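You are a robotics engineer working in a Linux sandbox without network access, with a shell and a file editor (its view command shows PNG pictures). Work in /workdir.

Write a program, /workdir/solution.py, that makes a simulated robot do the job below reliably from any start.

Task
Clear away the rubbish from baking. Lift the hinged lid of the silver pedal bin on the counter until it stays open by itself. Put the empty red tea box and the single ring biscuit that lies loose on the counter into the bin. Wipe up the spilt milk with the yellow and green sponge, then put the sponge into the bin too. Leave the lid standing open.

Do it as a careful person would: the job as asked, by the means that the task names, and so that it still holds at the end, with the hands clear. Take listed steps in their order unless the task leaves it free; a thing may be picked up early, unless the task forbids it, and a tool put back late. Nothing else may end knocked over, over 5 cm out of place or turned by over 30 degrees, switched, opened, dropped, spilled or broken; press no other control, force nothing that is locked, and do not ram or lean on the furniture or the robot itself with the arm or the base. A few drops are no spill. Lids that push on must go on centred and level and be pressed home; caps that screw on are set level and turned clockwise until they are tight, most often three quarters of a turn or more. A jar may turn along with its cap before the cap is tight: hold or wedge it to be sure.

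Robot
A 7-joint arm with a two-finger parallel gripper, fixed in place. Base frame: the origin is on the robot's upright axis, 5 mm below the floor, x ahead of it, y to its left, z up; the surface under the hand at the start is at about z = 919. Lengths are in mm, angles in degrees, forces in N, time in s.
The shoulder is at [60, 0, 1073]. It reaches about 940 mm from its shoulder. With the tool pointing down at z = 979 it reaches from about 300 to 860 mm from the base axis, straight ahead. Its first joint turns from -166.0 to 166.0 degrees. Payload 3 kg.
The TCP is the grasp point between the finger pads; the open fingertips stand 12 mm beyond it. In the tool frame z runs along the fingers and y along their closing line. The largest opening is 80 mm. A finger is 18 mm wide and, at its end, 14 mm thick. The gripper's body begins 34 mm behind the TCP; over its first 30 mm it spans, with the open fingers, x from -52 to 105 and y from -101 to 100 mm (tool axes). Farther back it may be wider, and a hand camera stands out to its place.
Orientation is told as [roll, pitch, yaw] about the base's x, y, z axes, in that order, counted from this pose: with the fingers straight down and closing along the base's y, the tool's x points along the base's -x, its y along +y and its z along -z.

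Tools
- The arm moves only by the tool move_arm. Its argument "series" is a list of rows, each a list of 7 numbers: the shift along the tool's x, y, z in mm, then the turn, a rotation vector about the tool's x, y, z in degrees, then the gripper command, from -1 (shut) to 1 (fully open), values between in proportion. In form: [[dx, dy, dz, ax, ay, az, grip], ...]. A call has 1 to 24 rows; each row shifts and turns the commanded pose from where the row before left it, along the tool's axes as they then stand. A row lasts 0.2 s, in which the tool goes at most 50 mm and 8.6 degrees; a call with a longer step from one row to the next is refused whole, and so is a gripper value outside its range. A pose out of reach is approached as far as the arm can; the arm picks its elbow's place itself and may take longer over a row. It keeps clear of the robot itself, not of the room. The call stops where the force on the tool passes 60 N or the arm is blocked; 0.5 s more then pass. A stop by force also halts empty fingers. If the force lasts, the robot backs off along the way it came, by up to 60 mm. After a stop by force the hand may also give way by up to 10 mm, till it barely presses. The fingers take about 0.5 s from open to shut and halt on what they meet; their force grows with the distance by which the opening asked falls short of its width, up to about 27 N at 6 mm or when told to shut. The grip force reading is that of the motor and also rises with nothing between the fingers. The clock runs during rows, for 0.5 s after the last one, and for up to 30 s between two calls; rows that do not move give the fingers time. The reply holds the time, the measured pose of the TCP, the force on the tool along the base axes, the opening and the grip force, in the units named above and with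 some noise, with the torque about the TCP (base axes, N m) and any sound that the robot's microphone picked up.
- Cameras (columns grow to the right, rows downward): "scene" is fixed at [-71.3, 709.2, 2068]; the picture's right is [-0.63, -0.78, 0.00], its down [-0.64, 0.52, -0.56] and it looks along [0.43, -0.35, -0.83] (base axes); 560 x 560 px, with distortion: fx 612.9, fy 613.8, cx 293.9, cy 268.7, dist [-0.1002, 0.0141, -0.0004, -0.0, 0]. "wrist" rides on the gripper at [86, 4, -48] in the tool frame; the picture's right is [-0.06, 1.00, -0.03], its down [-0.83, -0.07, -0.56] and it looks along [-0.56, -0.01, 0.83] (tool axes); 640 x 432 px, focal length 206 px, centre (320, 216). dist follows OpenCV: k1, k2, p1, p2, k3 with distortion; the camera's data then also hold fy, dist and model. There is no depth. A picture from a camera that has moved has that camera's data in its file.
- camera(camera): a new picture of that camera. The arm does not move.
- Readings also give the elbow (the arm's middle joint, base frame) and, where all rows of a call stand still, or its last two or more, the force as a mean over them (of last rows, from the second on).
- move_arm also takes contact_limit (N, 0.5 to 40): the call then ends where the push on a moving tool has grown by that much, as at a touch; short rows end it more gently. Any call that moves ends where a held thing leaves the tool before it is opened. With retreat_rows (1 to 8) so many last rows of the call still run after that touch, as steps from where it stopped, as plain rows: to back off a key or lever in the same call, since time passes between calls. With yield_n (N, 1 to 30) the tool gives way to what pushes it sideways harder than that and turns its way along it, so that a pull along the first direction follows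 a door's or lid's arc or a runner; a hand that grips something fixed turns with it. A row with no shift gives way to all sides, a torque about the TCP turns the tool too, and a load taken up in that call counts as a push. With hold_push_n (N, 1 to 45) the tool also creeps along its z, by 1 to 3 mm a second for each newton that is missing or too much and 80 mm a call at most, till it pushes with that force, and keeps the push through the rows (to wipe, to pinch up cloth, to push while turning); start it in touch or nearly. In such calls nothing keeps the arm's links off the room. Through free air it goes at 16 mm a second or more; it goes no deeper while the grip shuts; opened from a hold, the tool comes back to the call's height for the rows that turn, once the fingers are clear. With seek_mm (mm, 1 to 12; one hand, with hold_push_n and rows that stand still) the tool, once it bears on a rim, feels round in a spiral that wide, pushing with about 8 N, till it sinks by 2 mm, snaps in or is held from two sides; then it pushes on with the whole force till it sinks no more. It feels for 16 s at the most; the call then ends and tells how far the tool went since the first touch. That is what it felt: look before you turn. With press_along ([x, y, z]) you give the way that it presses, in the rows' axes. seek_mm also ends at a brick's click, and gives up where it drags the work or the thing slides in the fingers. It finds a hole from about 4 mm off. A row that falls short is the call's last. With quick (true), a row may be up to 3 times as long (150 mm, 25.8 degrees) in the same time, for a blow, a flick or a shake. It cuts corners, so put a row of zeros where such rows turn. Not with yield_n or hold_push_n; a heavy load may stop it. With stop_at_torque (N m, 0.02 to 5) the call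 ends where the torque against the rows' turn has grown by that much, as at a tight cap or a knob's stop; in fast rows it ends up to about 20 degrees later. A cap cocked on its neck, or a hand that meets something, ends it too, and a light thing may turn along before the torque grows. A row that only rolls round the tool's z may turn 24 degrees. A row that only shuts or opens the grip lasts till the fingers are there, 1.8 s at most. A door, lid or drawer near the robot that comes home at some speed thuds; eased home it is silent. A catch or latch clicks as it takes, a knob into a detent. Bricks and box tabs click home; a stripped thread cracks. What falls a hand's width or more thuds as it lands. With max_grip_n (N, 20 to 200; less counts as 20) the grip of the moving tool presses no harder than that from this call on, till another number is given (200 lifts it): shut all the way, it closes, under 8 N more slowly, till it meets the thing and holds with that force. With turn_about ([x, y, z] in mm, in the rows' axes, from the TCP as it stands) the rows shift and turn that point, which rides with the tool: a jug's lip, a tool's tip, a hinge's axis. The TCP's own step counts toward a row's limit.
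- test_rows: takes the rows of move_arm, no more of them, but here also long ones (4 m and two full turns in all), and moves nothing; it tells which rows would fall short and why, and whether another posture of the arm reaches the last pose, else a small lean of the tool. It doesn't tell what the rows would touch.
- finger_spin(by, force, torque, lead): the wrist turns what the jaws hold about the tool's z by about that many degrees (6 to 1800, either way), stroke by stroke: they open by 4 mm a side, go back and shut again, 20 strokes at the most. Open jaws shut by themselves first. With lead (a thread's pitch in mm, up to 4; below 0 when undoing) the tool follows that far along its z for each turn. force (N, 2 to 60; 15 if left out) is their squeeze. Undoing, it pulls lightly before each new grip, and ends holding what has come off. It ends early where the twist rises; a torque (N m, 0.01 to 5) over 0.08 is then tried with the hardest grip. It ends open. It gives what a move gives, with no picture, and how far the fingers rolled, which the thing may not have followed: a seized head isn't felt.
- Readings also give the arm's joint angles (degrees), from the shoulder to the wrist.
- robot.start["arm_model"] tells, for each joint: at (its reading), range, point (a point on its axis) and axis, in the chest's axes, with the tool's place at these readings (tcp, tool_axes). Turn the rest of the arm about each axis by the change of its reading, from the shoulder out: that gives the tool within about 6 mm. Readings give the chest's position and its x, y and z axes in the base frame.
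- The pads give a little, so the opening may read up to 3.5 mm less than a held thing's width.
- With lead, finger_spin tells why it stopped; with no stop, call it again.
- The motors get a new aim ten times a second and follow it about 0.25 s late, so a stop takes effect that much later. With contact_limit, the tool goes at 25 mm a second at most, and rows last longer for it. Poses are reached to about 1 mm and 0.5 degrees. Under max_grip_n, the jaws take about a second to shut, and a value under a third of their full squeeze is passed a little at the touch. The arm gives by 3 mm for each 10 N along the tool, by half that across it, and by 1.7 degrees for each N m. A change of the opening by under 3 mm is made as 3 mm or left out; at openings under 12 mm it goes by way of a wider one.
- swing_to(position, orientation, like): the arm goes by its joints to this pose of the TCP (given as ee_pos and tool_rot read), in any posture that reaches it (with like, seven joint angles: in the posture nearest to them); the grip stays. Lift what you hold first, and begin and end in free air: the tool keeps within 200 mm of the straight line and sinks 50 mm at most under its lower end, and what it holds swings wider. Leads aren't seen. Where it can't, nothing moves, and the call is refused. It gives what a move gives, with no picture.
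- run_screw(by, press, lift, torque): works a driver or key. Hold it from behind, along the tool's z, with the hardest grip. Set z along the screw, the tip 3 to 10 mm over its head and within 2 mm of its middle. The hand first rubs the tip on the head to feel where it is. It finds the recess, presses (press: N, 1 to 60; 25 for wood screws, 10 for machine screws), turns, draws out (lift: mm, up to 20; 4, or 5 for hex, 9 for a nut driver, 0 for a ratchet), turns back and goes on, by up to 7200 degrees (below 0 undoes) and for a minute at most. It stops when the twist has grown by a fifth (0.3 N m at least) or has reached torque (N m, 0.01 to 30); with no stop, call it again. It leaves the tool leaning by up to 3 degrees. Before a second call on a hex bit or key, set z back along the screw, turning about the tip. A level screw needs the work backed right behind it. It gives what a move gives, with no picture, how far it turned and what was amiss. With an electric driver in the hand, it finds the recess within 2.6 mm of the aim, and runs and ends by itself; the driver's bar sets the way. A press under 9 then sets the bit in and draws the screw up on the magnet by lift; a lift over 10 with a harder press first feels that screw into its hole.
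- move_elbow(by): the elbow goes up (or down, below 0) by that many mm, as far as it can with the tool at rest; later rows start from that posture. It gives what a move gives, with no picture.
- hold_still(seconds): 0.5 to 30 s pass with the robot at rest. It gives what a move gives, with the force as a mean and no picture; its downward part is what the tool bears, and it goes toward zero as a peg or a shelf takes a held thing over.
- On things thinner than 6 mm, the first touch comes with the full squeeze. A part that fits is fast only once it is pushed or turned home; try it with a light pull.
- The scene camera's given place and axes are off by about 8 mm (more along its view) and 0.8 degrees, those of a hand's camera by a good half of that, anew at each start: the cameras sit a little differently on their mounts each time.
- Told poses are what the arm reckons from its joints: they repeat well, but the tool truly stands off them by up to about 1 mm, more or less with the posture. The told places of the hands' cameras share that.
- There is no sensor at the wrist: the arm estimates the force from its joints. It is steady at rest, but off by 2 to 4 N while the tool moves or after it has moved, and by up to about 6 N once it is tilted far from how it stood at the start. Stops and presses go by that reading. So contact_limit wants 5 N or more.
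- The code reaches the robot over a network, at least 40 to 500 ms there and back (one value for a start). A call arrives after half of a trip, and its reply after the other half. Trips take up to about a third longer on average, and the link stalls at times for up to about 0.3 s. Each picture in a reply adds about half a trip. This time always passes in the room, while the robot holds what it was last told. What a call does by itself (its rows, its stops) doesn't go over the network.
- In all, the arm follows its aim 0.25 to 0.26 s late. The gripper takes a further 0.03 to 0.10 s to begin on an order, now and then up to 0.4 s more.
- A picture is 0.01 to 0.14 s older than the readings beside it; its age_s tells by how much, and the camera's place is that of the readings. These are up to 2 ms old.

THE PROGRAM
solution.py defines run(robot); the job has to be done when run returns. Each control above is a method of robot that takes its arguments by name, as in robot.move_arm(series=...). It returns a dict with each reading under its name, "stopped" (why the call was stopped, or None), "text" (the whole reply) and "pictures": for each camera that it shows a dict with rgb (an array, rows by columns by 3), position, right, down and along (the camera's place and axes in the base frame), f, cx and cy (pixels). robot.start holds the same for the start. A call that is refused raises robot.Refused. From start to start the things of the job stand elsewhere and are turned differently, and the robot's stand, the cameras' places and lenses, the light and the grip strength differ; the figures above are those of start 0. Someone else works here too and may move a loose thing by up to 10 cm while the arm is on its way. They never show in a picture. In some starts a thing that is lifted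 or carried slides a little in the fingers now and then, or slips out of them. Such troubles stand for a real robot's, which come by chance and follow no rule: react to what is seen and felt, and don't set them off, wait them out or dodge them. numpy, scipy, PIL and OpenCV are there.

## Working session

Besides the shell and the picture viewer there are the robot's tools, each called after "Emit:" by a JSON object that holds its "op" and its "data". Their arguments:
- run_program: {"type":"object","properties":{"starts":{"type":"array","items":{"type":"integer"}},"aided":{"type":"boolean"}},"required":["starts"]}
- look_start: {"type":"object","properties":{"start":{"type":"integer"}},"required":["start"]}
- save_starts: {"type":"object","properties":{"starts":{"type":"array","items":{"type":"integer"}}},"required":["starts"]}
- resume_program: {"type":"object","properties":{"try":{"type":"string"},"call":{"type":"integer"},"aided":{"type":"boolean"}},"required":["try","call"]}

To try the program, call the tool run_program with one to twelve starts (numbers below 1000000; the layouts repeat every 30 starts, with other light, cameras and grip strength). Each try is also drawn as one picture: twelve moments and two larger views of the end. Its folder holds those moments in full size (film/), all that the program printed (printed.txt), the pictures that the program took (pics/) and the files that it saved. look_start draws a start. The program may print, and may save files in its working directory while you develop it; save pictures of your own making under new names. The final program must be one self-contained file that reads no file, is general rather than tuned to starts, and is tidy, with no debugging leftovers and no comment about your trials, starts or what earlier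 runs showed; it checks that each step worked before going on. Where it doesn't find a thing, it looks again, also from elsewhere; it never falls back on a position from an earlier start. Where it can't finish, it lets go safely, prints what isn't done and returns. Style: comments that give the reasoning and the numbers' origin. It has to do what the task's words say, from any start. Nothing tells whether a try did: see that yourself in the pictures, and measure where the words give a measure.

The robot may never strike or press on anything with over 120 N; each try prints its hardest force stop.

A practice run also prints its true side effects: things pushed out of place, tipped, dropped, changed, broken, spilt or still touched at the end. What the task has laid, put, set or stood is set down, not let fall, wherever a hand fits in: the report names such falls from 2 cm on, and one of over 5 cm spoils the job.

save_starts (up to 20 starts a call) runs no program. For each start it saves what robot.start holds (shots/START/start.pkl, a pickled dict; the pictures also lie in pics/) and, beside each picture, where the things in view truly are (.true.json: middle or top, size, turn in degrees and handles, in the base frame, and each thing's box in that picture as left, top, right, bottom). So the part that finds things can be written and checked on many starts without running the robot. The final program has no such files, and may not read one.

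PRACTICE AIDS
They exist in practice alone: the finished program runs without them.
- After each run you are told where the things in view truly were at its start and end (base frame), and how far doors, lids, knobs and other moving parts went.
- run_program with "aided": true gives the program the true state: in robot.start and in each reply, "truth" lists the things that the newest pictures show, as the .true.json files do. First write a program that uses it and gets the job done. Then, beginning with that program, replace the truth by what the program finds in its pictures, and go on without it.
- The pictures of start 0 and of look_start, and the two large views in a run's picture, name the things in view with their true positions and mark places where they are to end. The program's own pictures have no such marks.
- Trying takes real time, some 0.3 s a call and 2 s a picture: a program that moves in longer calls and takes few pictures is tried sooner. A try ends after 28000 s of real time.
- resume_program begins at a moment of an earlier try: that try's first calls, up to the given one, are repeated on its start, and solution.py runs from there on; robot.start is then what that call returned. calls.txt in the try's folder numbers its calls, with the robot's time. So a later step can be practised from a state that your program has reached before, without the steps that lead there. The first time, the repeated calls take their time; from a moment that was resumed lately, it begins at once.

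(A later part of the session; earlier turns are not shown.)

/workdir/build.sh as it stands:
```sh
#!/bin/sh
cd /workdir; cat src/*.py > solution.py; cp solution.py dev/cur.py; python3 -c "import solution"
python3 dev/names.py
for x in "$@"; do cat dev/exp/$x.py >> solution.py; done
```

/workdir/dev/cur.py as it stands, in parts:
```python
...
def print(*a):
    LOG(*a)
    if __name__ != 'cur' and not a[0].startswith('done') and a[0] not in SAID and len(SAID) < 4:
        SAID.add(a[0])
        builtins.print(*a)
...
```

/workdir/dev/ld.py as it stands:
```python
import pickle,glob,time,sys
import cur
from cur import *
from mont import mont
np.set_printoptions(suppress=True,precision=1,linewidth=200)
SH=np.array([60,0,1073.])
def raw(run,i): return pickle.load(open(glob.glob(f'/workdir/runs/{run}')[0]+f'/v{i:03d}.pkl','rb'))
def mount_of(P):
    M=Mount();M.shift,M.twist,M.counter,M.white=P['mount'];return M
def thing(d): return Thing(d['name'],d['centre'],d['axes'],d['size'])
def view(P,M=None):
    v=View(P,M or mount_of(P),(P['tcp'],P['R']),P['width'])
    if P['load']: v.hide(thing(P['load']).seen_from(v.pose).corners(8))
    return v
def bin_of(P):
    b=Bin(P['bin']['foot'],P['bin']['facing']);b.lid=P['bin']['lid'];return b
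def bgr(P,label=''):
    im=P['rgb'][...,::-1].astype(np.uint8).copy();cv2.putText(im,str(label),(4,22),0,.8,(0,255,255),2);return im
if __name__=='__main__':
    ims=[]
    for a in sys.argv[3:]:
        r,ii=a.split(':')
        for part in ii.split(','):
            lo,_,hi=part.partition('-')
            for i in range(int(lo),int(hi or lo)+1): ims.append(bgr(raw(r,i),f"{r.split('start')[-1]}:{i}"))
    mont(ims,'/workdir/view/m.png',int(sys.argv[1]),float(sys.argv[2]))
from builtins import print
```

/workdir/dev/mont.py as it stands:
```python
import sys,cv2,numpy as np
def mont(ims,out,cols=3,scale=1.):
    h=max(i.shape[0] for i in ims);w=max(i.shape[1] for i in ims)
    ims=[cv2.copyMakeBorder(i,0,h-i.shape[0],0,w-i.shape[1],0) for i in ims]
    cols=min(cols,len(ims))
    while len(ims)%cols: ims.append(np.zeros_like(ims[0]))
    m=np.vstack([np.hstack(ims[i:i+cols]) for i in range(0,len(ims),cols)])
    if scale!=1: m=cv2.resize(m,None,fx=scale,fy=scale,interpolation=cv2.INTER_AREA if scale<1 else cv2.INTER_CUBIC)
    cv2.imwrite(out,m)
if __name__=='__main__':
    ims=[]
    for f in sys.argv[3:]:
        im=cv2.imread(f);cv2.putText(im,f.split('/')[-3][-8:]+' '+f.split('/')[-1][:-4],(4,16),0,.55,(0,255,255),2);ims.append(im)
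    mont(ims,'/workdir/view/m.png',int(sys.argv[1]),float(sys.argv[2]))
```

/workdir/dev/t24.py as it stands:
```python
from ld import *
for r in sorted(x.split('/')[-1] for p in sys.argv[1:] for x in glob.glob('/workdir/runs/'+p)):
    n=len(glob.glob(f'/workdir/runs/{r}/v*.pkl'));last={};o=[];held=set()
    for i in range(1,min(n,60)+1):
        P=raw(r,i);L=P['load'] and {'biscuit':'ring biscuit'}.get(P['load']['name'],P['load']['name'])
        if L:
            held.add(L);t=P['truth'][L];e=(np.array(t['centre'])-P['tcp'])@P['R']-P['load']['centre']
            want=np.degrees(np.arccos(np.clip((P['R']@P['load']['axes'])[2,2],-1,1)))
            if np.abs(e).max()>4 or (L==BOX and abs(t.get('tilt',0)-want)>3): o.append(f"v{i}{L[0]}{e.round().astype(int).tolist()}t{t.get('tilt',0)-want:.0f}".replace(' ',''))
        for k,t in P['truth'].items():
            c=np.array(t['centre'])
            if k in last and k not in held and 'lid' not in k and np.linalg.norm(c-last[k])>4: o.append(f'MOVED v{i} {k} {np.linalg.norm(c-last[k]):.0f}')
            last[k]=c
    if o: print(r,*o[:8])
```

```bash
cd /workdir && grep -v "^  # \(bin\|mouth\|lid\|milk\|ring\|bowl\|tea box\|sponge\)" runs/034_start16/log.txt | cut -c1-170 | sed -n 20,110p
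```

```text
  # ERR bin [-1.05, -0.78, 0.93] -0.27
  # view 12 131.8 [-8.9, -19.9, 1.4, 88.7, 0.8, 91.2, -0.5]
  # ERR bin [-1.3, -0.4, 0.93] -0.22
done: open the lid
  # view 13 138.1 [-35.2, 32.5, -16.7, 64.6, 10.5, 62.9, -4.6]
  # ERR tea box [0.44, -1.28, 1.35] [-1.54, -0.84, 0.84] 2 0
  # drag [-112.58, 65.0, 0.0] 49.59 32.9 30.0 0
  # pressed [0.28, 0.04, -0.55] [-0.8, 0.8, 1.7]
  # dragged [-111.92, 65.74, 0.55] [0.2, -0.7, 5.6]
  # view 14 166.5 [-36.1, 31.7, -15.2, 65.5, 9.4, 62.5, -4.1]
  # ERR tea box [0.55, 0.62, 1.55] [-2.11, -1.11, 1.25] 2 0
  # view 15 170.3 [-48.2, 31.9, -8.6, 60.6, 13.3, 79.8, -47.6]
  # ERR tea box [0.55, 0.12, 1.27] [-1.68, -0.91, 0.68] 2 0
  # plan -148.82 [15.0, 75.0] [441.58, -456.17, 1036.25] hover 6.0 14.18 6
  # view 16 175.4 [-53.1, 32.2, -4.9, 81.0, 18.5, 60.9, -71.2]
  # ERR tea box [0.35, -0.84, 1.6] [-1.97, -1.04, 1.33] 2 0
  # ERR tea box [0.35, -0.34, 1.39] [-1.82, -0.97, 0.93] 2 0
  # gripped tea box 66.4 19.0 67.03
  ! 195.7 [441.5, -456.5, 1036.6] 66.4 ['stopped in row 7: the force on the tool changed by as much as was asked; the commanded pose now lies on the ro']
  # down [0.1, -0.4, 0.11]
  # view 17 195.7 [-55.4, 24.0, -16.1, 106.5, 73.2, 96.1, 46.5] load off [0.3, 1.1, 1.0] 90 66.4 18.4
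  # view 18 205.3 [-38.5, 9.2, -12.0, 87.4, 2.0, 86.9, -1.7]
  # ERR tea box [-0.46, -0.2, 1.01] [0.16, -0.04, 1.73] 0 90
  # view 19 210.3 [-40.6, 7.1, -7.8, 102.4, 0.9, 70.5, -83.6]
  # ERR tea box [-2.46, 0.8, 0.66] [-0.55, -0.37, 1.17] 0 90
  # ERR tea box [-2.46, 0.8, 0.66] [-0.55, -0.37, 1.17] 0 90
  # gripped tea box 67.1 17.0 67.63
  # release [10.86, 6.01, 199.0, 33.75, 0.0, 0.0] landing [0.0, 0.0, 24.0] -62.27
  # way in 6.5 33.28 10.4 [30.0, 30.0, 0.0, 0.0]
  # view 20 223.9 [-31.0, -20.1, 4.9, 95.3, 11.3, 76.7, -53.3] load off [-2.3, -0.6, 0.8] 114 67.1 17.1
  # ERR bin [-4.8, -2.65, 0.93] -1.72
  # view 21 229.9 [-16.5, 26.4, 18.2, 51.0, -8.5, 103.6, -29.3] load off [-2.5, -0.2, 1.5] 90 67.1 17.5
  # view 22 239.9 [-20.2, 18.5, 17.2, 89.7, -5.5, 72.6, -30.0] load off [-1.7, -0.4, 0.3] 90 67.1 17.1
  # view 23 245.3 [-18.7, 19.8, 16.9, 72.6, -5.6, 88.6, -30.0]
  # view 24 248.0 [-15.5, 26.7, 16.5, 50.5, -7.5, 103.8, -29.9]
  # ERR tea box [-1.67, -0.48, 1.51] [1.15, 0.43, 1.25] 0 90
done: put the tea box into the bin
  # time 254.7 43.65
  # view 25 260.2 [-39.5, 25.1, -4.7, 64.3, 2.1, 93.6, -1.2]
  # ERR biscuit [0.2, -0.9, 2.5] [-9.5, -9.5, -0.87] 2 0
  # view 26 263.9 [-40.0, 24.4, -3.0, 96.1, 1.3, 59.4, 1.4]
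  # ERR biscuit [0.2, 0.6, 2.75] [-8.0, -8.0, -0.36] 2 0
  # ERR biscuit [0.2, 0.1, 2.67] [-8.5, -8.5, -0.53] 2 0
  # gripped biscuit 44.4 18.4 45.5
  # release [9.99, 7.36, 194.5, 30.0, 1.88, 1.12] landing [10.42, 7.56, 169.15] -5.81
  # way in 0.98 22.06 10.22 [2.19, 2.19, 2.19, 2.19]
  # view 27 280.2 [-28.0, -1.0, 7.1, 86.4, 1.8, 96.4, -44.1] load off [-0.1, 0.2, 1.9] 3 43.4 17.6
  # ERR bin [-2.92, -1.4, 0.93] -1.72
  # view 28 285.0 [-13.7, 27.7, 13.2, 48.2, -4.4, 105.7, -26.5] load off [0.8, -0.0, 1.6] 3 43.4 17.1
  # view 29 294.9 [-19.8, 19.5, 16.4, 88.5, -3.9, 74.2, -26.9] load off [-0.2, -0.0, 2.3] 3 42.8 18.3
  # view 30 300.5 [-18.6, 20.3, 16.3, 71.7, -3.5, 89.8, -26.9]
  # view 31 303.2 [-15.2, 27.9, 15.8, 48.1, -5.9, 105.8, -26.4]
  # ERR biscuit [1.08, -3.15, 4.41] [-5.0, -5.0, 0.66] 2 0
done: put the biscuit into the bin
  # time 308.2 44.94
  # view 32 312.2 [-53.3, 28.7, -9.3, 58.9, 4.3, 96.0, -2.1]
  # ERR sponge [-0.12, 0.26, 0.78]  2 None
  # drag [91.92, 91.92, 0.0] 83.34 8.65 6.0 0
  ! 326.2 [406.6, -578.2, 948.5] 0.0 ['stopped in row 10: the force on the tool changed by as much as was asked; the commanded pose now lies on the r']
  # pressed [-0.04, -0.61, -3.46] [-0.4, 0.2, 2.2]
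  # dragged [93.36, 91.19, -2.96] [-0.9, -1.1, 1.8]
  # view 33 339.7 [-51.4, 28.7, -11.9, 59.0, 5.3, 96.0, -2.4]
  # ERR sponge [-0.61, 0.57, 0.8]  2 None
  # view 34 344.1 [-28.0, 9.6, -14.1, 96.4, -9.6, 69.3, 69.2]
  # ERR sponge [-0.11, 0.07, 0.76]  2 None
  # view 35 348.8 [-40.6, 22.8, -8.5, 98.0, 4.1, 59.6, 2.6]
  # ERR sponge [0.82, 0.12, 0.8]  2 None
  # ERR sponge [0.82, -0.38, 0.76]  2 None
  # gripped sponge 27.2 13.9 61.44
  # strokes -1.0 35.03 6 147.52
  ! 369.8 [534.9, -394.4, 926.8] 24.0 ['stopped in row 15: the force on the tool changed by as much as was asked; the commanded pose now lies on the r']
  # touch [1.13, -0.09, -0.3] [0.2, 0.6, 2.6]
  # wiped [-0.47, 0.61, -2.4] [-0.5, -2.7, 5.6] 24.0
  # view 36 385.6 [-52.0, -8.7, 4.8, 123.7, 29.6, 60.1, -85.4] load off [0.2, -0.7, 2.5] None 24.0 17.5
  # view 37 391.6 [-41.5, 47.1, -0.5, 42.9, 5.9, 111.2, 15.2] load off [-0.3, -0.5, 2.9] None 24.0 17.1
  # view 38 397.6 [-19.6, -9.7, -5.0, 125.0, -29.6, 59.3, 85.1] load off [-0.5, -0.4, 2.4] None 24.0 17.3
  # traces 0.0 -0.29 1.0 1.0
done: wipe up the milk
  # time 397.6 49.43
  # release [10.69, 4.57, 209.5, 30.0, 0.0, 0.0] landing [10.5, 5.0, 185.81] -0.01
  # way in -0.34 22.81 10.77 [0.0, 0.0, 0.0, 0.0]
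  # view 39 406.4 [-12.2, -2.2, -7.5, 87.6, -0.6, 94.3, -43.0] load off [-0.5, -0.9, 2.6] None 24.0 17.3
  # ERR bin [-2.92, 1.1, 0.93] -0.72
  # view 40 411.0 [-4.6, 25.4, -1.9, 51.7, 0.9, 102.9, -30.1] load off [-0.6, -0.4, 3.0] None 24.0 17.5
  # view 41 420.4 [-4.2, 17.8, -1.8, 88.0, 0.6, 74.2, -29.5] load off [-0.4, -0.2, 2.6] None 24.0 17.4
  # view 42 425.7 [-4.4, 18.8, -1.7, 73.2, 0.6, 87.9, -30.0]
  # view 43 428.4 [-4.7, 26.7, -1.7, 49.3, 0.6, 104.3, -30.0]
  # ERR sponge [-1.95, 0.51, 7.54]  2 None
done: put the sponge into the bin
  # time 433.5 51.45
  # view 44 436.7 [-9.6, -20.1, 2.0, 89.2, 0.8, 90.8, -1.2]
```

```bash
cd /workdir/dev && python3 ld.py 3 0.7 034_start16:13-16 034_start16:32-33; python3 - <<'EOF'
import pickle
for i in (13,14,32,33):
    P=pickle.load(open(f'/workdir/runs/034_start16/v{i:03d}.pkl','rb'));print(i,P['truth']['tea box'],P['truth']['sponge']['centre'])
EOF
```

```text
13 {'name': 'tea box', 'centre': [674.0, -639.0, 945.0], 'size': [144.0, 68.0, 80.0], 'yaw': -168.0, 'tilt': 0, 'foot_top_z': [905.0, 986.0]} [408.0, -580.0, 922.0]
14 {'name': 'tea box', 'centre': [571.0, -587.0, 945.0], 'size': [144.0, 68.0, 80.0], 'yaw': -174.0, 'tilt': 0, 'foot_top_z': [905.0, 986.0]} [408.0, -580.0, 922.0]
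32 {'name': 'tea box', 'centre': [702.0, -68.0, 1001.0], 'size': [144.0, 68.0, 80.0], 'yaw': -87.0, 'tilt': 90, 'foot_top_z': [929.0, 1073.0]} [408.0, -580.0, 922.0]
33 {'name': 'tea box', 'centre': [702.0, -68.0, 1001.0], 'size': [144.0, 68.0, 80.0], 'yaw': -87.0, 'tilt': 90, 'foot_top_z': [929.0, 1073.0]} [500.0, -489.0, 922.0]
```

View /workdir/view/m.png

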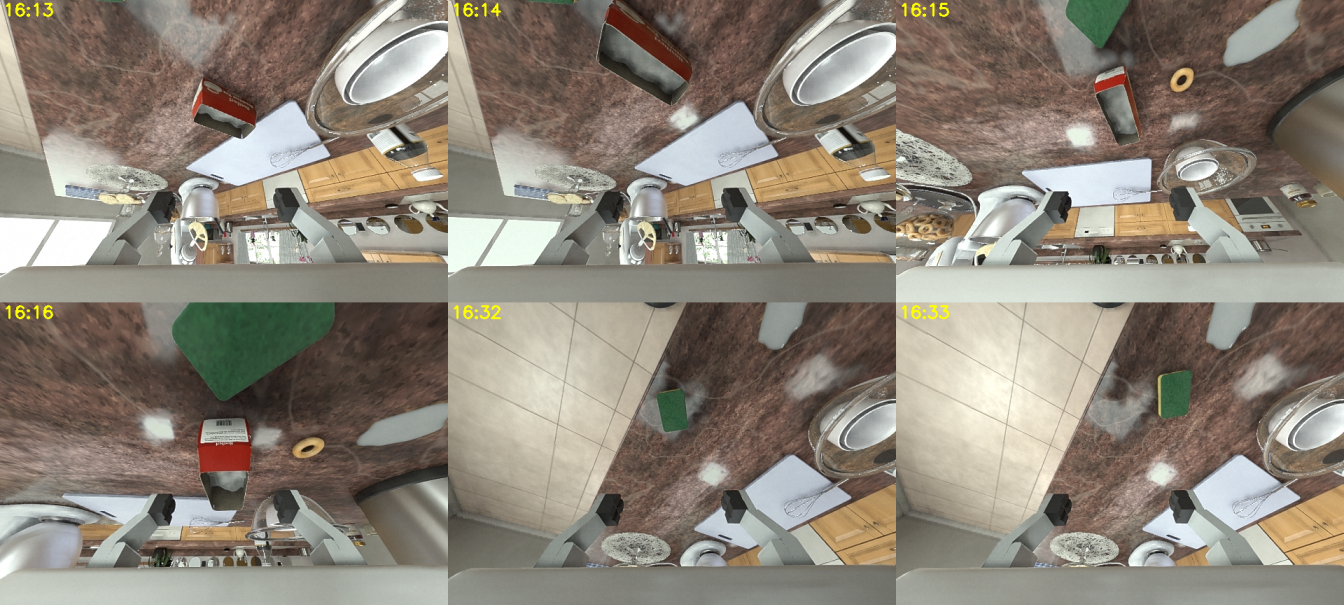

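```bash
cd /workdir && ./build.sh
```

```text
(no output)
```

Emit:
{"op": "run_program", "data": {"starts": [20,21,22,23,24,26], "aided": true}}

```text
start 20: the program ran to its end; ended at 352 s after 153 calls; force stops 0; side effects: none; picture: runs/035_start20/film.png
truly, at the start (base frame, mm): pedal bin lid middle [399.0, 454.0, 1279.0], turned to -0.0 degrees (shut 0.0, open 94.0); ring biscuit middle [485.0, 263.0, 923.0], turned -168.0 degrees; pedal bin middle [400.0, 454.0, 1088.0], turned -55.0 degrees; tea box middle [648.0, 166.0, 952.0], turned -56.0 degrees; sponge middle [699.0, -36.0, 932.0]
truly, at the end (base frame, mm): pedal bin lid middle [515.0, 536.0, 1391.0], turned to 90.6 degrees (shut 0.0, open 94.0); pedal bin middle [400.0, 454.0, 1088.0], turned -55.0 degrees; sponge middle [407.0, 462.0, 1100.0]
truly, parts that move: pedal bin lid turns from 0 (shut) to 94 (open) degrees: -0 at the start, -0 to 90.6 on the way, 90.6 at the end; pedal turns from 0 (shut) to 6 (open) degrees: -0 at the start, -0 to -0 on the way, -0 at the end; spice drawer slides from 0 (shut) to 380 (open) mm: 0 at the start, 0 to 0 on the way, 0 at the end; kitchen scale tare button slides from 0 (shut) to 2 (open) mm: -0 at the start, -0 to -0 on the way, -0 at the end; dial turns from 0 (shut) to 355 (open) degrees: 0 at the start, 0 to 0 on the way, 0 at the end

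start 21: the program ran to its end; ended at 339 s after 137 calls; force stops 0; side effects: none; picture: runs/035_start21/film.png
truly, at the start (base frame, mm): pedal bin lid middle [508.0, 420.0, 1275.0], turned to -0.0 degrees (shut 0.0, open 94.0); ring biscuit middle [438.0, 196.0, 919.0], turned -90.0 degrees; pedal bin middle [508.0, 421.0, 1084.0], turned -51.0 degrees; tea box middle [752.0, -193.0, 951.0], turned 165.0 degrees; sponge middle [604.0, -37.0, 928.0]
truly, at the end (base frame, mm): pedal bin lid middle [616.0, 509.0, 1387.0], turned to 90.0 degrees (shut 0.0, open 94.0); pedal bin middle [508.0, 421.0, 1084.0], turned -51.0 degrees; sponge middle [495.0, 432.0, 1112.0]
truly, parts that move: pedal bin lid turns from 0 (shut) to 94 (open) degrees: -0 at the start, -0 to 90 on the way, 90 at the end; pedal turns from 0 (shut) to 6 (open) degrees: -0 at the start, -0 to -0 on the way, -0 at the end; dial turns from 0 (shut) to 355 (open) degrees: 0 at the start, 0 to 0 on the way, 0 at the end; kitchen scale tare button slides from 0 (shut) to 2 (open) mm: -0 at the start, -0 to -0 on the way, -0 at the end

start 22: the program ran to its end; ended at 317 s after 136 calls; force stops 0; side effects: none; picture: runs/035_start22/film.png
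truly, at the start (base frame, mm): pedal bin lid middle [476.0, 497.0, 1275.0], turned to -0.0 degrees (shut 0.0, open 94.0); ring biscuit middle [428.0, 261.0, 918.0], turned 152.0 degrees; pedal bin middle [477.0, 498.0, 1084.0], turned -47.0 degrees; tea box middle [722.0, -64.0, 948.0], turned 73.0 degrees; sponge middle [728.0, 130.0, 928.0]
truly, at the end (base frame, mm): pedal bin lid middle [578.0, 593.0, 1386.0], turned to 89.9 degrees (shut 0.0, open 94.0); pedal bin middle [477.0, 498.0, 1084.0], turned -47.0 degrees; sponge middle [480.0, 510.0, 1100.0]
truly, parts that move: pedal bin lid turns from 0 (shut) to 94 (open) degrees: -0 at the start, -0 to 89.9 on the way, 89.9 at the end; pedal turns from 0 (shut) to 6 (open) degrees: -0 at the start, -0 to -0 on the way, -0 at the end; kitchen scale tare button slides from 0 (shut) to 2 (open) mm: -0 at the start, -0 to -0 on the way, -0 at the end

start 23: the program ran to its end; ended at 341 s after 142 calls; force stops 0; side effects: none; picture: runs/035_start23/film.png
truly, at the start (base frame, mm): pedal bin lid middle [681.0, 94.0, 1278.0], turned to -0.0 degrees (shut 0.0, open 94.0); ring biscuit middle [507.0, -71.0, 921.0], turned 65.0 degrees; pedal bin middle [682.0, 94.0, 1087.0], turned -82.0 degrees; tea box middle [664.0, -376.0, 951.0], turned -61.0 degrees; sponge middle [541.0, -476.0, 931.0]; pedal middle [533.0, 75.0, 953.0], turned to -0.0 degrees (shut 0.0, open 6.0)
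truly, at the end (base frame, mm): pedal bin lid middle [819.0, 113.0, 1390.0], turned to 90.0 degrees (shut 0.0, open 94.0); pedal bin middle [682.0, 94.0, 1087.0], turned -82.0 degrees; sponge middle [689.0, 97.0, 1115.0]
truly, parts that move: pedal bin lid turns from 0 (shut) to 94 (open) degrees: -0 at the start, -0 to 90 on the way, 90 at the end; pedal turns from 0 (shut) to 6 (open) degrees: -0 at the start, -0 to -0 on the way, -0 at the end; spice drawer slides from 0 (shut) to 380 (open) mm: 0 at the start, 0 to 0 on the way, 0 at the end; dial turns from 0 (shut) to 355 (open) degrees: 0 at the start, 0 to 0 on the way, 0 at the end

start 24: the program ran to its end; ended at 358 s after 142 calls; force stops 0; side effects: none; picture: runs/035_start24/film.png
truly, at the start (base frame, mm): pedal bin lid middle [511.0, 426.0, 1270.0], turned to -0.0 degrees (shut 0.0, open 94.0); ring biscuit middle [752.0, 140.0, 913.0], turned 41.0 degrees; pedal bin middle [512.0, 427.0, 1079.0], turned -48.0 degrees; tea box middle [826.0, -131.0, 946.0], turned -38.0 degrees; sponge middle [627.0, -42.0, 923.0]
truly, at the end (base frame, mm): pedal bin lid middle [616.0, 519.0, 1382.0], turned to 89.9 degrees (shut 0.0, open 94.0); pedal bin middle [512.0, 427.0, 1079.0], turned -48.0 degrees; sponge middle [510.0, 440.0, 1095.0]
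truly, parts that move: pedal bin lid turns from 0 (shut) to 94 (open) degrees: -0 at the start, -0 to 89.9 on the way, 89.9 at the end; pedal turns from 0 (shut) to 6 (open) degrees: -0 at the start, -0 to -0 on the way, -0 at the end; spice drawer slides from 0 (shut) to 380 (open) mm: 0 at the start, 0 to 0 on the way, 0 at the end; kitchen scale tare button slides from 0 (shut) to 2 (open) mm: -0 at the start, -0 to -0 on the way, -0 at the end

start 26: the program ran to its end; ended at 353 s after 151 calls; force stops 0; side effects: none; picture: runs/035_start26/film.png
truly, at the start (base frame, mm): pedal bin lid middle [398.0, 521.0, 1280.0], turned to -0.0 degrees (shut 0.0, open 94.0); ring biscuit middle [495.0, 321.0, 924.0], turned -140.0 degrees; pedal bin middle [399.0, 521.0, 1090.0], turned -40.0 degrees; tea box middle [765.0, -17.0, 957.0], turned -105.0 degrees; sponge middle [564.0, 206.0, 933.0]
truly, at the end (base frame, mm): pedal bin lid middle [488.0, 628.0, 1392.0], turned to 89.8 degrees (shut 0.0, open 94.0); pedal bin middle [399.0, 521.0, 1090.0], turned -40.0 degrees; tea box middle [404.0, 532.0, 1007.0], turned 64.0 degrees; sponge middle [397.0, 521.0, 1101.0]
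truly, parts that move: pedal bin lid turns from 0 (shut) to 94 (open) degrees: -0 at the start, -0 to 89.8 on the way, 89.8 at the end; pedal turns from 0 (shut) to 6 (open) degrees: -0 at the start, -0 to -0 on the way, -0 at the end; spice drawer slides from 0 (shut) to 380 (open) mm: 0 at the start, 0 to 0 on the way, 0 at the end; dial turns from 0 (shut) to 355 (open) degrees: 0 at the start, 0 to 0 on the way, 0 at the end
```

```bash
cd /workdir && python3 dev/sum.py '035*'; grep -H "trouble\|plan\|drag\|thud\|NOT" runs/035*/log.txt | cut -c1-170; cat dev/sum.py; cd dev; python3 t24.py '035*'
```

```text
035_start20 Gt Gt L[0,0,24] Gb Gb L[7,9,155] Gs T0.0 L[8,8,173]
035_start21 Gt Gt L[0,0,24] v18bin[-0.62, -5.0, 0.08] Gb L[-11,10,170] Gs T0.0 L[-14,12,188]
035_start22 Gt Gt L[0,0,24] Gb L[4,11,161] Gs T0.0 L[3,12,179]
035_start23 v11bin[0.75, 4.6, 0.43] Gt Gt L[0,0,24] Gb L[10,8,171] Gs T0.0 L[8,3,188]
035_start24 Gt Gt L[0,0,24] Gb L[1,13,160] Gs T0.0 L[-2,13,176]
035_start26 Gt Gt L[0,0,24] Gb Gb L[-2,2,156] v32biscuit[2.02, -4.92, 1.94] Gs T0.0 L[-1,-2,173]
runs/035_start20/log.txt:  # plan -215.69 [45.0, 45.0] [660.13, 119.81, 1031.83] hover 6.0 26.77 3
runs/035_start20/log.txt:  # plan -137.47 [36.0, 36.0] [662.18, 118.02, 932.6] hover 6.0 28.59 0
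runs/035_start21/log.txt:  # plan -201.6 [15.0, 75.0] [717.33, -129.64, 1044.87] hover 6.0 45.76 0
runs/035_start22/log.txt:  # plan -208.45 [30.0, 60.0] [718.7, -34.77, 1032.75] hover 6.0 40.65 0
runs/035_start23/log.txt:  # plan -225.26 [60.0, 30.0] [601.53, -327.29, 1046.93] hover 6.0 19.77 0
runs/035_start24/log.txt:  # plan -205.71 [45.0, 45.0] [779.35, -93.41, 1028.29] hover 6.0 42.86 0
runs/035_start24/log.txt:  # plan -185.89 [0.0, 90.0] [748.65, -7.23, 1023.82] hover 6.0 33.34 6
runs/035_start26/log.txt:  # plan -226.96 [60.0, 30.0] [690.01, -0.13, 1034.62] hover 6.0 25.13 0
runs/035_start26/log.txt:  # plan -62.07 [12.0, 12.0] [629.63, 89.2, 932.87] hover 48.0 12.4 2
import sys,glob,re
for r in sorted((x for p in sys.argv[1:] for x in glob.glob('/workdir/runs/'+p)),key=lambda x:(x.split('_start')[0],int(x.split('start')[1]))):
    L=open(r+'/log.txt').read().split('\n');o=[r.split('/')[-1]];i=0
    for l in L:
        if l.startswith('  # view'):
            i=int(l.split()[2])
            if 'load off' in l:
                e=eval(re.search(r'load off (\[.*?\])',l)[1])
                if max(map(abs,e))>5: o.append(f'v{i}off{e}')
        elif l.startswith('  # ERR') and i>10:
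            if 'none' in l: o.append(f'v{i}:none')
            else:
                e=eval(re.search(r'\[.*?\]',l)[0])
                if max(map(abs,e[:2]))>4: o.append(f'v{i}{l.split()[2]}{e}')
        elif 'trouble' in l or 'NOT DONE' in l or 'SHORT' in l: o.append(f'<v{i}'+l.strip()[:150]+'>')
        elif '# gripped' in l: o.append('G'+l.split()[2][0])
        elif '# traces' in l: o.append('T'+l.split()[2])
        elif 'heard' in l: o.append(f'v{i}'+re.search(r'heard: (\w+)',l)[1])
        elif '# release' in l: o.append('L'+str([round(x) for x in eval(re.search(r'landing (\[.*?\])',l)[1])]).replace(' ',''))
    print(*o)
035_start21 v33s[-1,0,4]t-22
035_start24 MOVED v14 tea box 95 v17t[-3,1,0]t-4
```

Emit:
{"op": "run_program", "data": {"starts": [27,28,55,44,49,46], "aided": true}}

```text
start 27: the program ran to its end; ended at 341 s after 142 calls; force stops 0; side effects: none; picture: runs/036_start27/film.png
truly, at the start (base frame, mm): pedal bin lid middle [55.0, 661.0, 1287.0], turned to -0.0 degrees (shut 0.0, open 94.0); ring biscuit middle [458.0, 476.0, 930.0], turned 153.0 degrees; pedal bin middle [55.0, 662.0, 1096.0], turned -14.0 degrees; tea box middle [660.0, 435.0, 964.0], turned -131.0 degrees; sponge middle [283.0, 353.0, 940.0]
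truly, at the end (base frame, mm): pedal bin lid middle [89.0, 797.0, 1398.0], turned to 90.0 degrees (shut 0.0, open 94.0); pedal bin middle [55.0, 662.0, 1096.0], turned -14.0 degrees; sponge middle [58.0, 673.0, 1108.0]
truly, parts that move: pedal bin lid turns from 0 (shut) to 94 (open) degrees: -0 at the start, -0 to 90 on the way, 90 at the end; pedal turns from 0 (shut) to 6 (open) degrees: -0 at the start, -0 to -0 on the way, -0 at the end; kitchen scale tare button slides from 0 (shut) to 2 (open) mm: -0 at the start, -0 to -0 on the way, -0 at the end; spice drawer slides from 0 (shut) to 380 (open) mm: 0 at the start, 0 to 0 on the way, 0 at the end

start 28: the program ran to its end; ended at 349 s after 140 calls; force stops 0; side effects: none; picture: runs/036_start28/film.png
truly, at the start (base frame, mm): pedal bin lid middle [390.0, 459.0, 1287.0], turned to -0.0 degrees (shut 0.0, open 94.0); ring biscuit middle [555.0, 228.0, 931.0], turned -24.0 degrees; pedal bin middle [391.0, 460.0, 1096.0], turned -49.0 degrees; tea box middle [837.0, -88.0, 961.0], turned 147.0 degrees; sponge middle [677.0, -66.0, 940.0]
truly, at the end (base frame, mm): pedal bin lid middle [496.0, 550.0, 1399.0], turned to 90.0 degrees (shut 0.0, open 94.0); pedal bin middle [391.0, 460.0, 1096.0], turned -49.0 degrees; sponge middle [388.0, 471.0, 1112.0]
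truly, parts that move: pedal bin lid turns from 0 (shut) to 94 (open) degrees: -0 at the start, -0 to 90 on the way, 90 at the end; pedal turns from 0 (shut) to 6 (open) degrees: -0 at the start, -0 to -0 on the way, -0 at the end; kitchen scale tare button slides from 0 (shut) to 2 (open) mm: -0 at the start, -0 to -0 on the way, -0 at the end; dial turns from 0 (shut) to 355 (open) degrees: 0 at the start, 0 to 0 on the way, 0 at the end

start 55: the program ran to its end; ended at 376 s after 160 calls; force stops 0; side effects: none; picture: runs/036_start55/film.png
truly, at the start (base frame, mm): pedal bin lid middle [357.0, 542.0, 1275.0], turned to -0.0 degrees (shut 0.0, open 94.0); ring biscuit middle [402.0, 336.0, 918.0], turned -61.0 degrees; pedal bin middle [357.0, 543.0, 1084.0], turned -8.0 degrees; tea box middle [685.0, 470.0, 948.0], turned 175.0 degrees; sponge middle [807.0, 271.0, 928.0]
truly, at the end (base frame, mm): pedal bin lid middle [378.0, 682.0, 1387.0], turned to 90.6 degrees (shut 0.0, open 94.0); pedal bin middle [357.0, 543.0, 1084.0], turned -8.0 degrees; tea box middle [359.0, 544.0, 1001.0], turned -120.0 degrees; sponge middle [362.0, 553.0, 1095.0]
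truly, parts that move: pedal bin lid turns from 0 (shut) to 94 (open) degrees: -0 at the start, -0 to 90.6 on the way, 90.6 at the end; pedal turns from 0 (shut) to 6 (open) degrees: -0 at the start, -0 to -0 on the way, -0 at the end

start 44: the program ran to its end; ended at 385 s after 141 calls; force stops 0; side effects: none; picture: runs/036_start44/film.png
truly, at the start (base frame, mm): pedal bin lid middle [330.0, 495.0, 1285.0], turned to -0.0 degrees (shut 0.0, open 94.0); ring biscuit middle [342.0, 145.0, 928.0], turned 51.0 degrees; pedal bin middle [330.0, 496.0, 1094.0], turned -28.0 degrees; tea box middle [683.0, -35.0, 963.0], turned -100.0 degrees; sponge middle [480.0, 44.0, 938.0]
truly, at the end (base frame, mm): pedal bin lid middle [396.0, 619.0, 1396.0], turned to 90.3 degrees (shut 0.0, open 94.0); pedal bin middle [330.0, 496.0, 1094.0], turned -28.0 degrees; tea box middle [330.0, 495.0, 1020.0], turned 41.0 degrees; sponge middle [333.0, 504.0, 1124.0]
truly, parts that move: pedal bin lid turns from 0 (shut) to 94 (open) degrees: -0 at the start, -0 to 90.3 on the way, 90.3 at the end; pedal turns from 0 (shut) to 6 (open) degrees: -0 at the start, -0 to -0 on the way, -0 at the end; kitchen scale tare button slides from 0 (shut) to 2 (open) mm: -0 at the start, -0 to -0 on the way, -0 at the end; dial turns from 0 (shut) to 355 (open) degrees: 0 at the start, 0 to 0 on the way, 0 at the end; spice drawer slides from 0 (shut) to 380 (open) mm: 0 at the start, 0 to 0 on the way, 0 at the end

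start 49: the program ran to its end; ended at 408 s after 171 calls; force stops 0; side effects: none; picture: runs/036_start49/film.png
truly, at the start (base frame, mm): pedal bin lid middle [663.0, 73.0, 1268.0], turned to -0.0 degrees (shut 0.0, open 94.0); ring biscuit middle [620.0, -304.0, 912.0], turned 119.0 degrees; pedal bin middle [664.0, 73.0, 1078.0], turned -76.0 degrees; tea box middle [402.0, -398.0, 947.0], turned 107.0 degrees; sponge middle [541.0, -539.0, 922.0]; pedal middle [518.0, 38.0, 944.0], turned to -0.0 degrees (shut 0.0, open 6.0); kitchen scale tare button middle [620.0, 336.0, 924.0], slid to -0.0 (shut 0.0, open 2.0)
truly, at the end (base frame, mm): pedal bin lid middle [800.0, 106.0, 1380.0], turned to 90.4 degrees (shut 0.0, open 94.0); pedal bin middle [664.0, 73.0, 1078.0], turned -76.0 degrees; sponge middle [660.0, 67.0, 1106.0]
truly, parts that move: pedal bin lid turns from 0 (shut) to 94 (open) degrees: -0 at the start, -0 to 90.4 on the way, 90.4 at the end; pedal turns from 0 (shut) to 6 (open) degrees: -0 at the start, -0 to -0 on the way, -0 at the end; kitchen scale tare button slides from 0 (shut) to 2 (open) mm: -0 at the start, -0 to -0 on the way, -0 at the end; spice drawer slides from 0 (shut) to 380 (open) mm: 0 at the start, 0 to 0 on the way, 0 at the end; dial turns from 0 (shut) to 355 (open) degrees: -0 at the start, -0 to -0 on the way, -0 at the end
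  trouble: the hand met something on its way into the bin

start 46: the program ran to its end; ended at 355 s after 151 calls; force stops 0; side effects: none; picture: runs/036_start46/film.png
truly, at the start (base frame, mm): pedal bin lid middle [700.0, -70.0, 1268.0], turned to -0.0 degrees (shut 0.0, open 94.0); ring biscuit middle [550.0, -449.0, 911.0], turned 86.0 degrees; pedal bin middle [701.0, -70.0, 1078.0], turned -93.0 degrees; tea box middle [674.0, -639.0, 945.0], turned -168.0 degrees; sponge middle [408.0, -580.0, 922.0]; pedal middle [551.0, -62.0, 944.0], turned to -0.0 degrees (shut 0.0, open 6.0)
truly, at the end (base frame, mm): pedal bin lid middle [840.0, -78.0, 1380.0], turned to 90.3 degrees (shut 0.0, open 94.0); pedal bin middle [701.0, -70.0, 1078.0], turned -93.0 degrees; sponge middle [700.0, -68.0, 1101.0]
truly, parts that move: pedal bin lid turns from 0 (shut) to 94 (open) degrees: -0 at the start, -0 to 90.3 on the way, 90.3 at the end; pedal turns from 0 (shut) to 6 (open) degrees: -0 at the start, -0 to -0 on the way, -0 at the end; spice drawer slides from 0 (shut) to 380 (open) mm: 0 at the start, 0 to 0 on the way, 0 at the end
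  trouble: it slipped out of the fingers
```

```bash
cd /workdir && python3 dev/sum.py '036*'; grep -H "trouble\|plan\|drag\|thud\|NOT" runs/036*/log.txt | cut -c1-170; cd dev; python3 t24.py '036*'; grep -v "^  # \(mouth\|lid\|milk\|ring\|bowl\|tea box\|sponge\)" ../runs/036_start49/log.txt | cut -c1-190 | sed -n '/done: open/,/done: put the tea/p'
```

```text
036_start27 Gt Gt L[0,0,24] Gb L[0,13,159] Gs T0.0 L[4,11,176]
036_start28 Gt Gt L[0,0,24] Gb L[1,10,159] Gs T0.0 L[-1,12,178]
036_start44 Gt Gt L[0,0,24] Gb L[3,10,176] Gs T0.0 L[3,10,193]
036_start46 Gt Gt L[0,0,24] <v17trouble: it slipped out of the fingers> Gt L[0,0,24] Gb L[1,2,169] v32biscuit[-5.15, -1.4, 4.11] Gs T0.0 L[-2,0,187]
036_start49 Gt Gt L[0,0,24] Gb L[-4,-5,173] Gs T0.0 L[-5,-8,192] <v38trouble: the hand met something on its way into the bin> Gs L[-5,-8,192] v42bin[0.12, 4.5, 0.87]
036_start55 Gt Gt L[0,0,24] Gb L[4,10,157] Gs Gs T0.0 L[5,10,174]
runs/036_start27/log.txt:  # plan -206.92 [30.0, 60.0] [592.29, 426.47, 1042.8] hover 6.0 44.5 0
runs/036_start27/log.txt:  # plan -202.28 [37.0, 53.0] [606.66, 414.51, 1042.54] hover 6.0 29.61 9
runs/036_start28/log.txt:  # plan -189.83 [15.0, 75.0] [719.57, 52.37, 1044.44] hover 6.0 19.68 3
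runs/036_start44/log.txt:  # plan -229.86 [45.0, 45.0] [659.07, -6.14, 1056.21] hover 6.0 53.5 6
runs/036_start46/log.txt:  # plan -141.62 [60.0, 30.0] [450.42, -448.92, 1035.87] hover 28.0 23.35 25
runs/036_start46/log.txt:  trouble: it slipped out of the fingers
runs/036_start49/log.txt:  # plan -227.93 [60.0, 30.0] [450.58, -391.96, 1039.41] hover 6.0 29.91 0
runs/036_start49/log.txt:  trouble: the hand met something on its way into the bin
runs/036_start55/log.txt:  # drag [56.57, -56.57, 0.0] 42.31 14.38 12.0 0
runs/036_start55/log.txt:  # dragged [55.54, -57.23, 0.32] [-1.5, 1.2, 0.2]
runs/036_start55/log.txt:  # plan -99.46 [0.0, 90.0] [690.75, 265.41, 1027.32] hover 28.0 20.49 4
runs/036_start55/log.txt:  # plan -134.26 [12.0, 12.0] [689.11, 269.12, 933.5] hover 6.0 38.0 0
036_start27 MOVED v14 tea box 67
036_start55 MOVED v14 tea box 61
done: open the lid
  # view 13 130.7 [-33.3, -5.8, -14.7, 104.6, -1.6, 84.0, 1.4]
  # ERR tea box [0.21, -1.09, 0.91] [-0.46, -0.39, 1.08] 2 0
  # plan -227.93 [60.0, 30.0] [450.58, -391.96, 1039.41] hover 6.0 29.91 0
  # view 14 140.8 [-29.8, -22.8, -6.7, 164.1, -113.4, 36.8, -43.1]
  # ERR tea box [-1.79, -0.09, 1.08] [0.12, -0.11, 1.42] 2 0
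  # ERR tea box [-0.79, 0.91, 1.29] [-0.9, -0.59, 1.84] 2 0
  # gripped tea box 67.7 18.3 68.41
  ! 154.6 [449.2, -390.5, 1040.6] 67.7 ['stopped in row 8: the force on the tool changed by as much as was asked; the commanded pose now lies on the ro']
  # down [-0.44, -0.33, 0.43]
  # view 15 154.6 [-23.3, 22.2, -31.0, 94.3, 20.4, 96.0, -165.0] load off [-0.8, 0.5, 1.6] 90 67.7 18.3
  # view 16 163.2 [0.9, -1.5, -45.0, 99.5, -1.0, 84.7, 1.2]
  # ERR tea box [1.87, 0.3, -0.14] [-0.02, -0.18, 1.51] 0 90
  # view 17 166.2 [-0.4, -5.1, -42.7, 115.5, -3.5, 68.1, 33.4]
  # ERR tea box [1.87, -1.2, -0.07] [0.12, -0.11, 1.51] 0 90
  # ERR tea box [1.87, -1.2, 0.07] [0.41, 0.02, 1.93] 0 90
  # gripped tea box 68.1 18.4 69.02
  # release [-3.63, -3.03, 199.0, 51.25, 0.0, 0.0] landing [0.0, 0.0, 24.0] -71.98
  # way in 3.5 41.45 6.67 [15.0, 15.0, 0.0, 0.0]
  # view 18 183.2 [25.7, -14.9, -29.0, 79.5, -4.2, 98.8, -62.7] load off [3.3, -0.3, 1.0] 81 68.1 18.2
  # bin [663.0, 71.25] 0.3 0.23
  # ERR bin [-1.0, -1.75, 0.87] -1.55
  # view 19 188.5 [26.8, 12.1, -23.9, 72.6, 4.9, 96.1, -54.2] load off [2.6, -0.3, 0.8] 90 68.1 17.6
  # view 20 197.8 [32.3, 9.6, -27.3, 102.5, 4.7, 69.3, -54.9] load off [2.7, -0.2, 0.2] 90 68.1 18.1
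  # view 21 202.1 [31.2, 8.7, -26.6, 88.6, 3.6, 83.6, -53.6]
  # view 22 204.2 [28.7, 12.7, -26.4, 72.0, 5.7, 96.7, -54.7]
  # ERR tea box [-0.25, 1.86, 1.31] [2.88, 1.19, 1.76] 0 90
done: put the tea box into the bin
```

```bash
cd /workdir/dev; grep -v "^  # \(mouth\|lid\|milk\|ring\|bowl\|tea box\|sponge\)" ../runs/036_start49/log.txt | cut -c1-190 | sed -n '/done: put the tea/,$p'; echo; grep -v "^  # \(mouth\|lid\|milk\|ring\|bowl\|sponge\)" ../runs/036_start46/log.txt | cut -c1-190 | sed -n '/done: open/,/done: put the tea/p'
```

```text
done: put the tea box into the bin
  # time 210.4 38.61
  # view 23 217.7 [3.6, 20.8, -41.0, 75.6, 13.0, 91.5, -7.7]
  # ERR biscuit [0.5, -0.5, 2.79] [-9.5, -9.5, -1.15] 2 0
  # view 24 221.6 [-2.5, 22.2, -29.0, 103.1, 12.3, 58.0, -21.0]
  # ERR biscuit [0.0, 0.5, 2.96] [-8.5, -8.5, -0.81] 2 0
  # ERR biscuit [0.0, 0.0, 2.88] [-9.0, -9.0, -0.98] 2 0
  # gripped biscuit 52.2 16.6 53.0
  # release [-3.63, -4.53, 196.0, 32.5, 0.0, 1.88] landing [-4.46, -5.02, 172.88] -3.89
  # way in 0.5 46.84 7.59 [1.87, 1.87, 1.87, 1.87]
  # view 25 234.2 [9.0, -8.6, -16.3, 91.1, -2.4, 99.0, -47.2] load off [1.0, -1.8, 2.0] 2 52.2 16.1
  # bin [664.25, 72.5] 0.34 0.29
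  # ERR bin [0.25, -0.5, 0.87] -1.05
  # view 26 238.3 [14.7, 13.0, -9.9, 70.0, 2.3, 98.6, -34.0] load off [0.5, -0.8, 2.5] 2 52.2 16.5
  # view 27 247.8 [14.7, 9.8, -8.8, 101.0, 1.7, 71.1, -34.3] load off [0.1, -1.0, 2.6] 2 52.2 16.6
  # view 28 252.3 [14.1, 9.7, -8.4, 85.7, 1.9, 86.8, -34.2]
  # view 29 254.5 [13.5, 13.3, -8.3, 69.5, 1.8, 99.4, -34.2]
  # ERR biscuit [-0.38, -1.5, 5.1] [-7.0, -7.0, -0.3] 2 0
done: put the biscuit into the bin
  # time 258.9 39.95
  # view 30 263.3 [-13.7, 16.5, -40.5, 84.8, 11.5, 73.6, -6.5]
  # ERR sponge [1.99, 0.47, 0.54]  2 None
  # view 31 268.9 [-32.6, 36.9, -21.3, 78.0, 13.6, 67.4, -99.0]
  # ERR sponge [-0.85, -0.17, 0.7]  2 None
  # ERR sponge [-0.35, -0.17, 0.62]  2 None
  # gripped sponge 28.1 12.9 60.22
  # strokes -0.87 39.67 6 174.77
  ! 289.2 [584.1, -272.3, 926.4] 24.8 ['stopped in row 15: the force on the tool changed by as much as was asked; the commanded pose now lies on the r']
  # touch [0.1, -0.82, -0.19] [-1.3, -0.2, 1.8]
  # wiped [0.18, 0.6, -1.59] [0.5, -3.9, 5.6] 24.8
  # view 32 305.3 [-26.9, -17.7, -10.6, 132.7, 25.2, 58.5, -83.7] load off [-0.8, 0.5, 2.3] None 24.8 16.0
  # view 33 310.2 [-18.4, 34.4, -10.7, 63.9, 5.2, 104.5, -2.9] load off [-1.1, -1.1, 3.2] None 24.8 16.4
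  # view 34 314.8 [-1.0, -16.6, -10.3, 131.1, -32.3, 62.1, 89.3] load off [-1.8, -0.3, 3.2] None 24.8 15.9
  # traces 0.0 -0.48 1.0 1.0
done: wipe up the milk
  # time 314.8 42.37
  # release [-3.48, -6.09, 214.75, 10.0, -0.75, 0.75] landing [-5.0, -7.5, 191.58] -1.15
  # way in 0.5 46.79 7.24 [1.06, 1.06, 1.06, 1.06]
  # view 35 322.8 [25.3, -9.9, -30.0, 90.6, -5.9, 98.6, -22.1] load off [-0.4, -0.2, 3.6] None 24.8 16.3
  # bin [663.62, 76.88] 0.52 0.28
  # ERR bin [-0.38, 3.88, 0.87] 0.95
  # view 36 326.9 [27.4, 12.9, -25.2, 71.5, 5.1, 97.4, -14.0] load off [-0.6, -0.6, 1.8] None 24.8 16.4
  ! 333.6 [659.5, 68.2, 1171.8] 24.8 ['stopped in row 9: the force on the tool changed by as much as was asked; the commanded pose now lies on the ro']
  # view 37 334.9 [27.8, 9.7, -23.5, 86.7, 3.3, 85.5, -12.8] load off [-0.1, -0.7, 2.9] None 24.8 16.4
  # view 38 337.0 [26.0, 12.8, -23.3, 71.4, 4.5, 97.5, -13.3] load off [-0.8, -1.0, 2.7] None 24.8 16.2
  trouble: the hand met something on its way into the bin
  ! 351.4 [541.4, -539.4, 926.3] 24.8 ['stopped in row 8: the force on the tool changed by as much as was asked; the commanded pose now lies on the ro']
  # down [0.75, -0.23, -0.32]
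  # view 39 351.4 [-32.0, 41.6, -21.5, 81.7, 16.2, 59.7, -100.9] load off [-0.5, 1.1, 0.3] None 24.8 16.5
  # view 40 359.4 [-15.6, 16.0, -38.3, 85.1, 10.8, 73.3, -6.2]
  # ERR sponge [2.44, 1.88, 0.57]  2 None
  # view 41 365.1 [-32.3, 37.0, -21.7, 77.7, 14.3, 68.2, -98.9]
  # ERR sponge [-0.09, -0.03, 0.65]  2 None
  # ERR sponge [0.31, 0.51, 0.59]  2 None
  # gripped sponge 28.1 13.6 60.28
  # release [-3.03, -6.37, 214.75, 8.75, -0.75, 0.38] landing [-5.0, -7.5, 191.58] -2.59
  # way in 0.38 22.38 7.08 [0.84, 0.84, 0.84, 0.84]
  # view 42 381.5 [1.4, -10.5, -9.3, 96.6, -2.2, 94.1, -24.0] load off [-0.3, -2.0, 2.4] None 24.8 16.7
  # bin [664.12, 77.5] 0.54 0.31
  # ERR bin [0.12, 4.5, 0.87] 0.95
  # view 43 385.4 [8.3, 11.7, -1.8, 71.9, -0.4, 96.7, -9.5] load off [0.1, -1.0, 3.4] None 24.8 16.6
  # view 44 393.8 [8.2, 8.3, -1.5, 100.5, -0.5, 71.6, -9.1] load off [-0.1, -1.0, 2.2] None 24.8 16.0
  # view 45 398.4 [8.0, 8.8, -1.4, 87.0, -0.5, 85.2, -9.4]
  # view 46 400.5 [8.0, 11.3, -1.3, 72.3, -0.5, 96.3, -8.8]
  # ERR sponge [-2.36, 1.02, 8.15]  2 None
done: put the sponge into the bin
  # time 404.8 46.68
  # view 47 407.5 [6.7, -26.5, 0.1, 94.1, -0.1, 92.4, 0.8]
  # bin [663.0, 74.38] 0.58 0.31
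  # ERR bin [-1.0, 1.38, 0.87] -0.55
done: leave the lid standing open
  # time 407.5 46.85

done: open the lid
  # view 13 123.9 [-36.6, 31.0, -13.8, 66.1, 8.8, 62.6, -3.9]
  # tea box 0.81 [0.81, 0.38, 0.24]
  # ERR tea box [1.07, -0.05, 1.14] [-1.23, -0.7, 2.06] 2 0
  # plan -141.62 [60.0, 30.0] [450.42, -448.92, 1035.87] hover 28.0 23.35 25
  # view 14 132.3 [-62.1, 54.7, -2.1, 59.2, 67.9, 66.6, 75.0]
  # tea box 0.78 [0.78, 0.0, 0.0]
  # ERR tea box [-0.43, -2.05, 1.63] [-0.52, -0.36, 3.05] 2 0
  # tea box 0.76 [0.76, 0.0, 0.0]
  # ERR tea box [0.57, -1.55, 1.09] [0.48, 0.11, 1.98] 2 0
  # gripped tea box 66.6 18.0 68.11
  ! 149.5 [449.4, -451.2, 1037.2] 66.6 ['stopped in row 7: the force on the tool changed by as much as was asked; the commanded pose now lies on the ro']
  # down [0.21, -0.09, 1.41]
  # view 15 149.5 [-13.3, 5.9, -31.5, 122.2, -35.1, 43.6, 87.0] load off [-0.6, 0.1, 0.3] 90 66.6 18.3
  # view 16 155.9 [-21.6, 10.1, -30.6, 87.1, 4.9, 87.4, -3.0]
  # tea box 0.76 [0.34, 0.4, 0.76]
  # ERR tea box [1.09, 2.69, -0.65] [-1.52, -0.83, 2.31] 0 90
  # view 17 159.5 [-17.7, 9.4, -34.5, 101.7, 5.5, 70.8, 55.3]
  # tea box 0.76 [0.0, 0.0, 0.76]
  # ERR tea box [2.09, -0.31, -0.15] [-0.52, -0.36, 3.05] 0 90
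  # tea box 0.75 [0.0, 0.0, 0.75]
  # ERR tea box [2.09, 0.09, -0.01] [-0.23, -0.22, 2.55] 0 90
  # gripped tea box 66.6 18.0 67.78
  # release [9.84, 8.03, 199.0, 43.75, 0.0, 0.0] landing [0.0, 0.0, 24.0] -62.57
  # way in 6.5 29.26 10.3 [30.0, 30.0, 0.0, 0.0]
  ! 170.3 [469.5, -443.0, 1120.0] 53.7 ['stopped in row 4: the held thing left the tool; the commanded pose is now the measured one']
  trouble: it slipped out of the fingers
  # view 18 174.7 [-20.2, 9.7, -28.8, 87.4, 4.5, 87.1, -2.9]
  # tea box 0.67 [0.34, 0.36, 0.67]
  # ERR tea box [0.82, 1.54, -0.79] [-1.8, -0.96, 2.8] 0 90
  # view 19 178.7 [-25.9, -1.2, -29.5, 101.1, 10.6, 75.6, -69.9]
  # tea box 0.81 [0.26, 0.28, 0.81]
  # ERR tea box [1.38, 1.71, 0.42] [0.62, 0.18, 2.55] 0 90
  # view 20 184.4 [-25.3, 10.0, -25.1, 99.6, 4.7, 71.5, -128.4]
  # tea box 1.04 [0.0, 0.0, 1.04]
  # ERR tea box [-0.51, 2.77, -0.15] [-0.52, -0.36, 2.47] 0 90
  # tea box 0.86 [0.0, 0.0, 0.86]
  # ERR tea box [-0.01, 2.27, -0.15] [-0.52, -0.36, 2.14] 0 90
  # gripped tea box 66.6 18.9 67.64
  # release [-0.47, 0.16, 199.0, 11.25, 0.0, 0.0] landing [0.0, 0.0, 24.0] -98.21
  # way in 2.38 23.0 6.87 [15.0, 15.0, 0.0, 0.0]
  # view 21 199.4 [-10.2, -8.8, -11.6, 79.9, 2.9, 94.5, -26.5] load off [2.3, -1.1, -0.5] 75 66.6 18.1
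  # bin [700.72, -68.9] 0.54 0.23
  # ERR bin [-0.27, 1.1, 0.11] -1.61
  # view 22 204.2 [-3.2, 22.0, -4.5, 57.1, 1.7, 100.7, -11.9] load off [2.4, -0.8, 0.8] 90 66.6 18.3
  # view 23 213.2 [-2.5, 16.0, -4.1, 92.5, 1.2, 71.3, -12.2] load off [2.8, -0.7, 0.0] 90 66.6 18.2
  # view 24 217.6 [-2.7, 16.3, -4.1, 76.9, 1.1, 86.6, -12.2]
  # view 25 219.6 [-3.4, 22.7, -4.2, 55.8, 1.7, 101.8, -11.8]
  # tea box 0.56 [0.19, 0.28, 0.56]
  # ERR tea box [1.7, 2.01, 0.56] [0.91, 0.31, 2.55] 0 90
done: put the tea box into the bin
```

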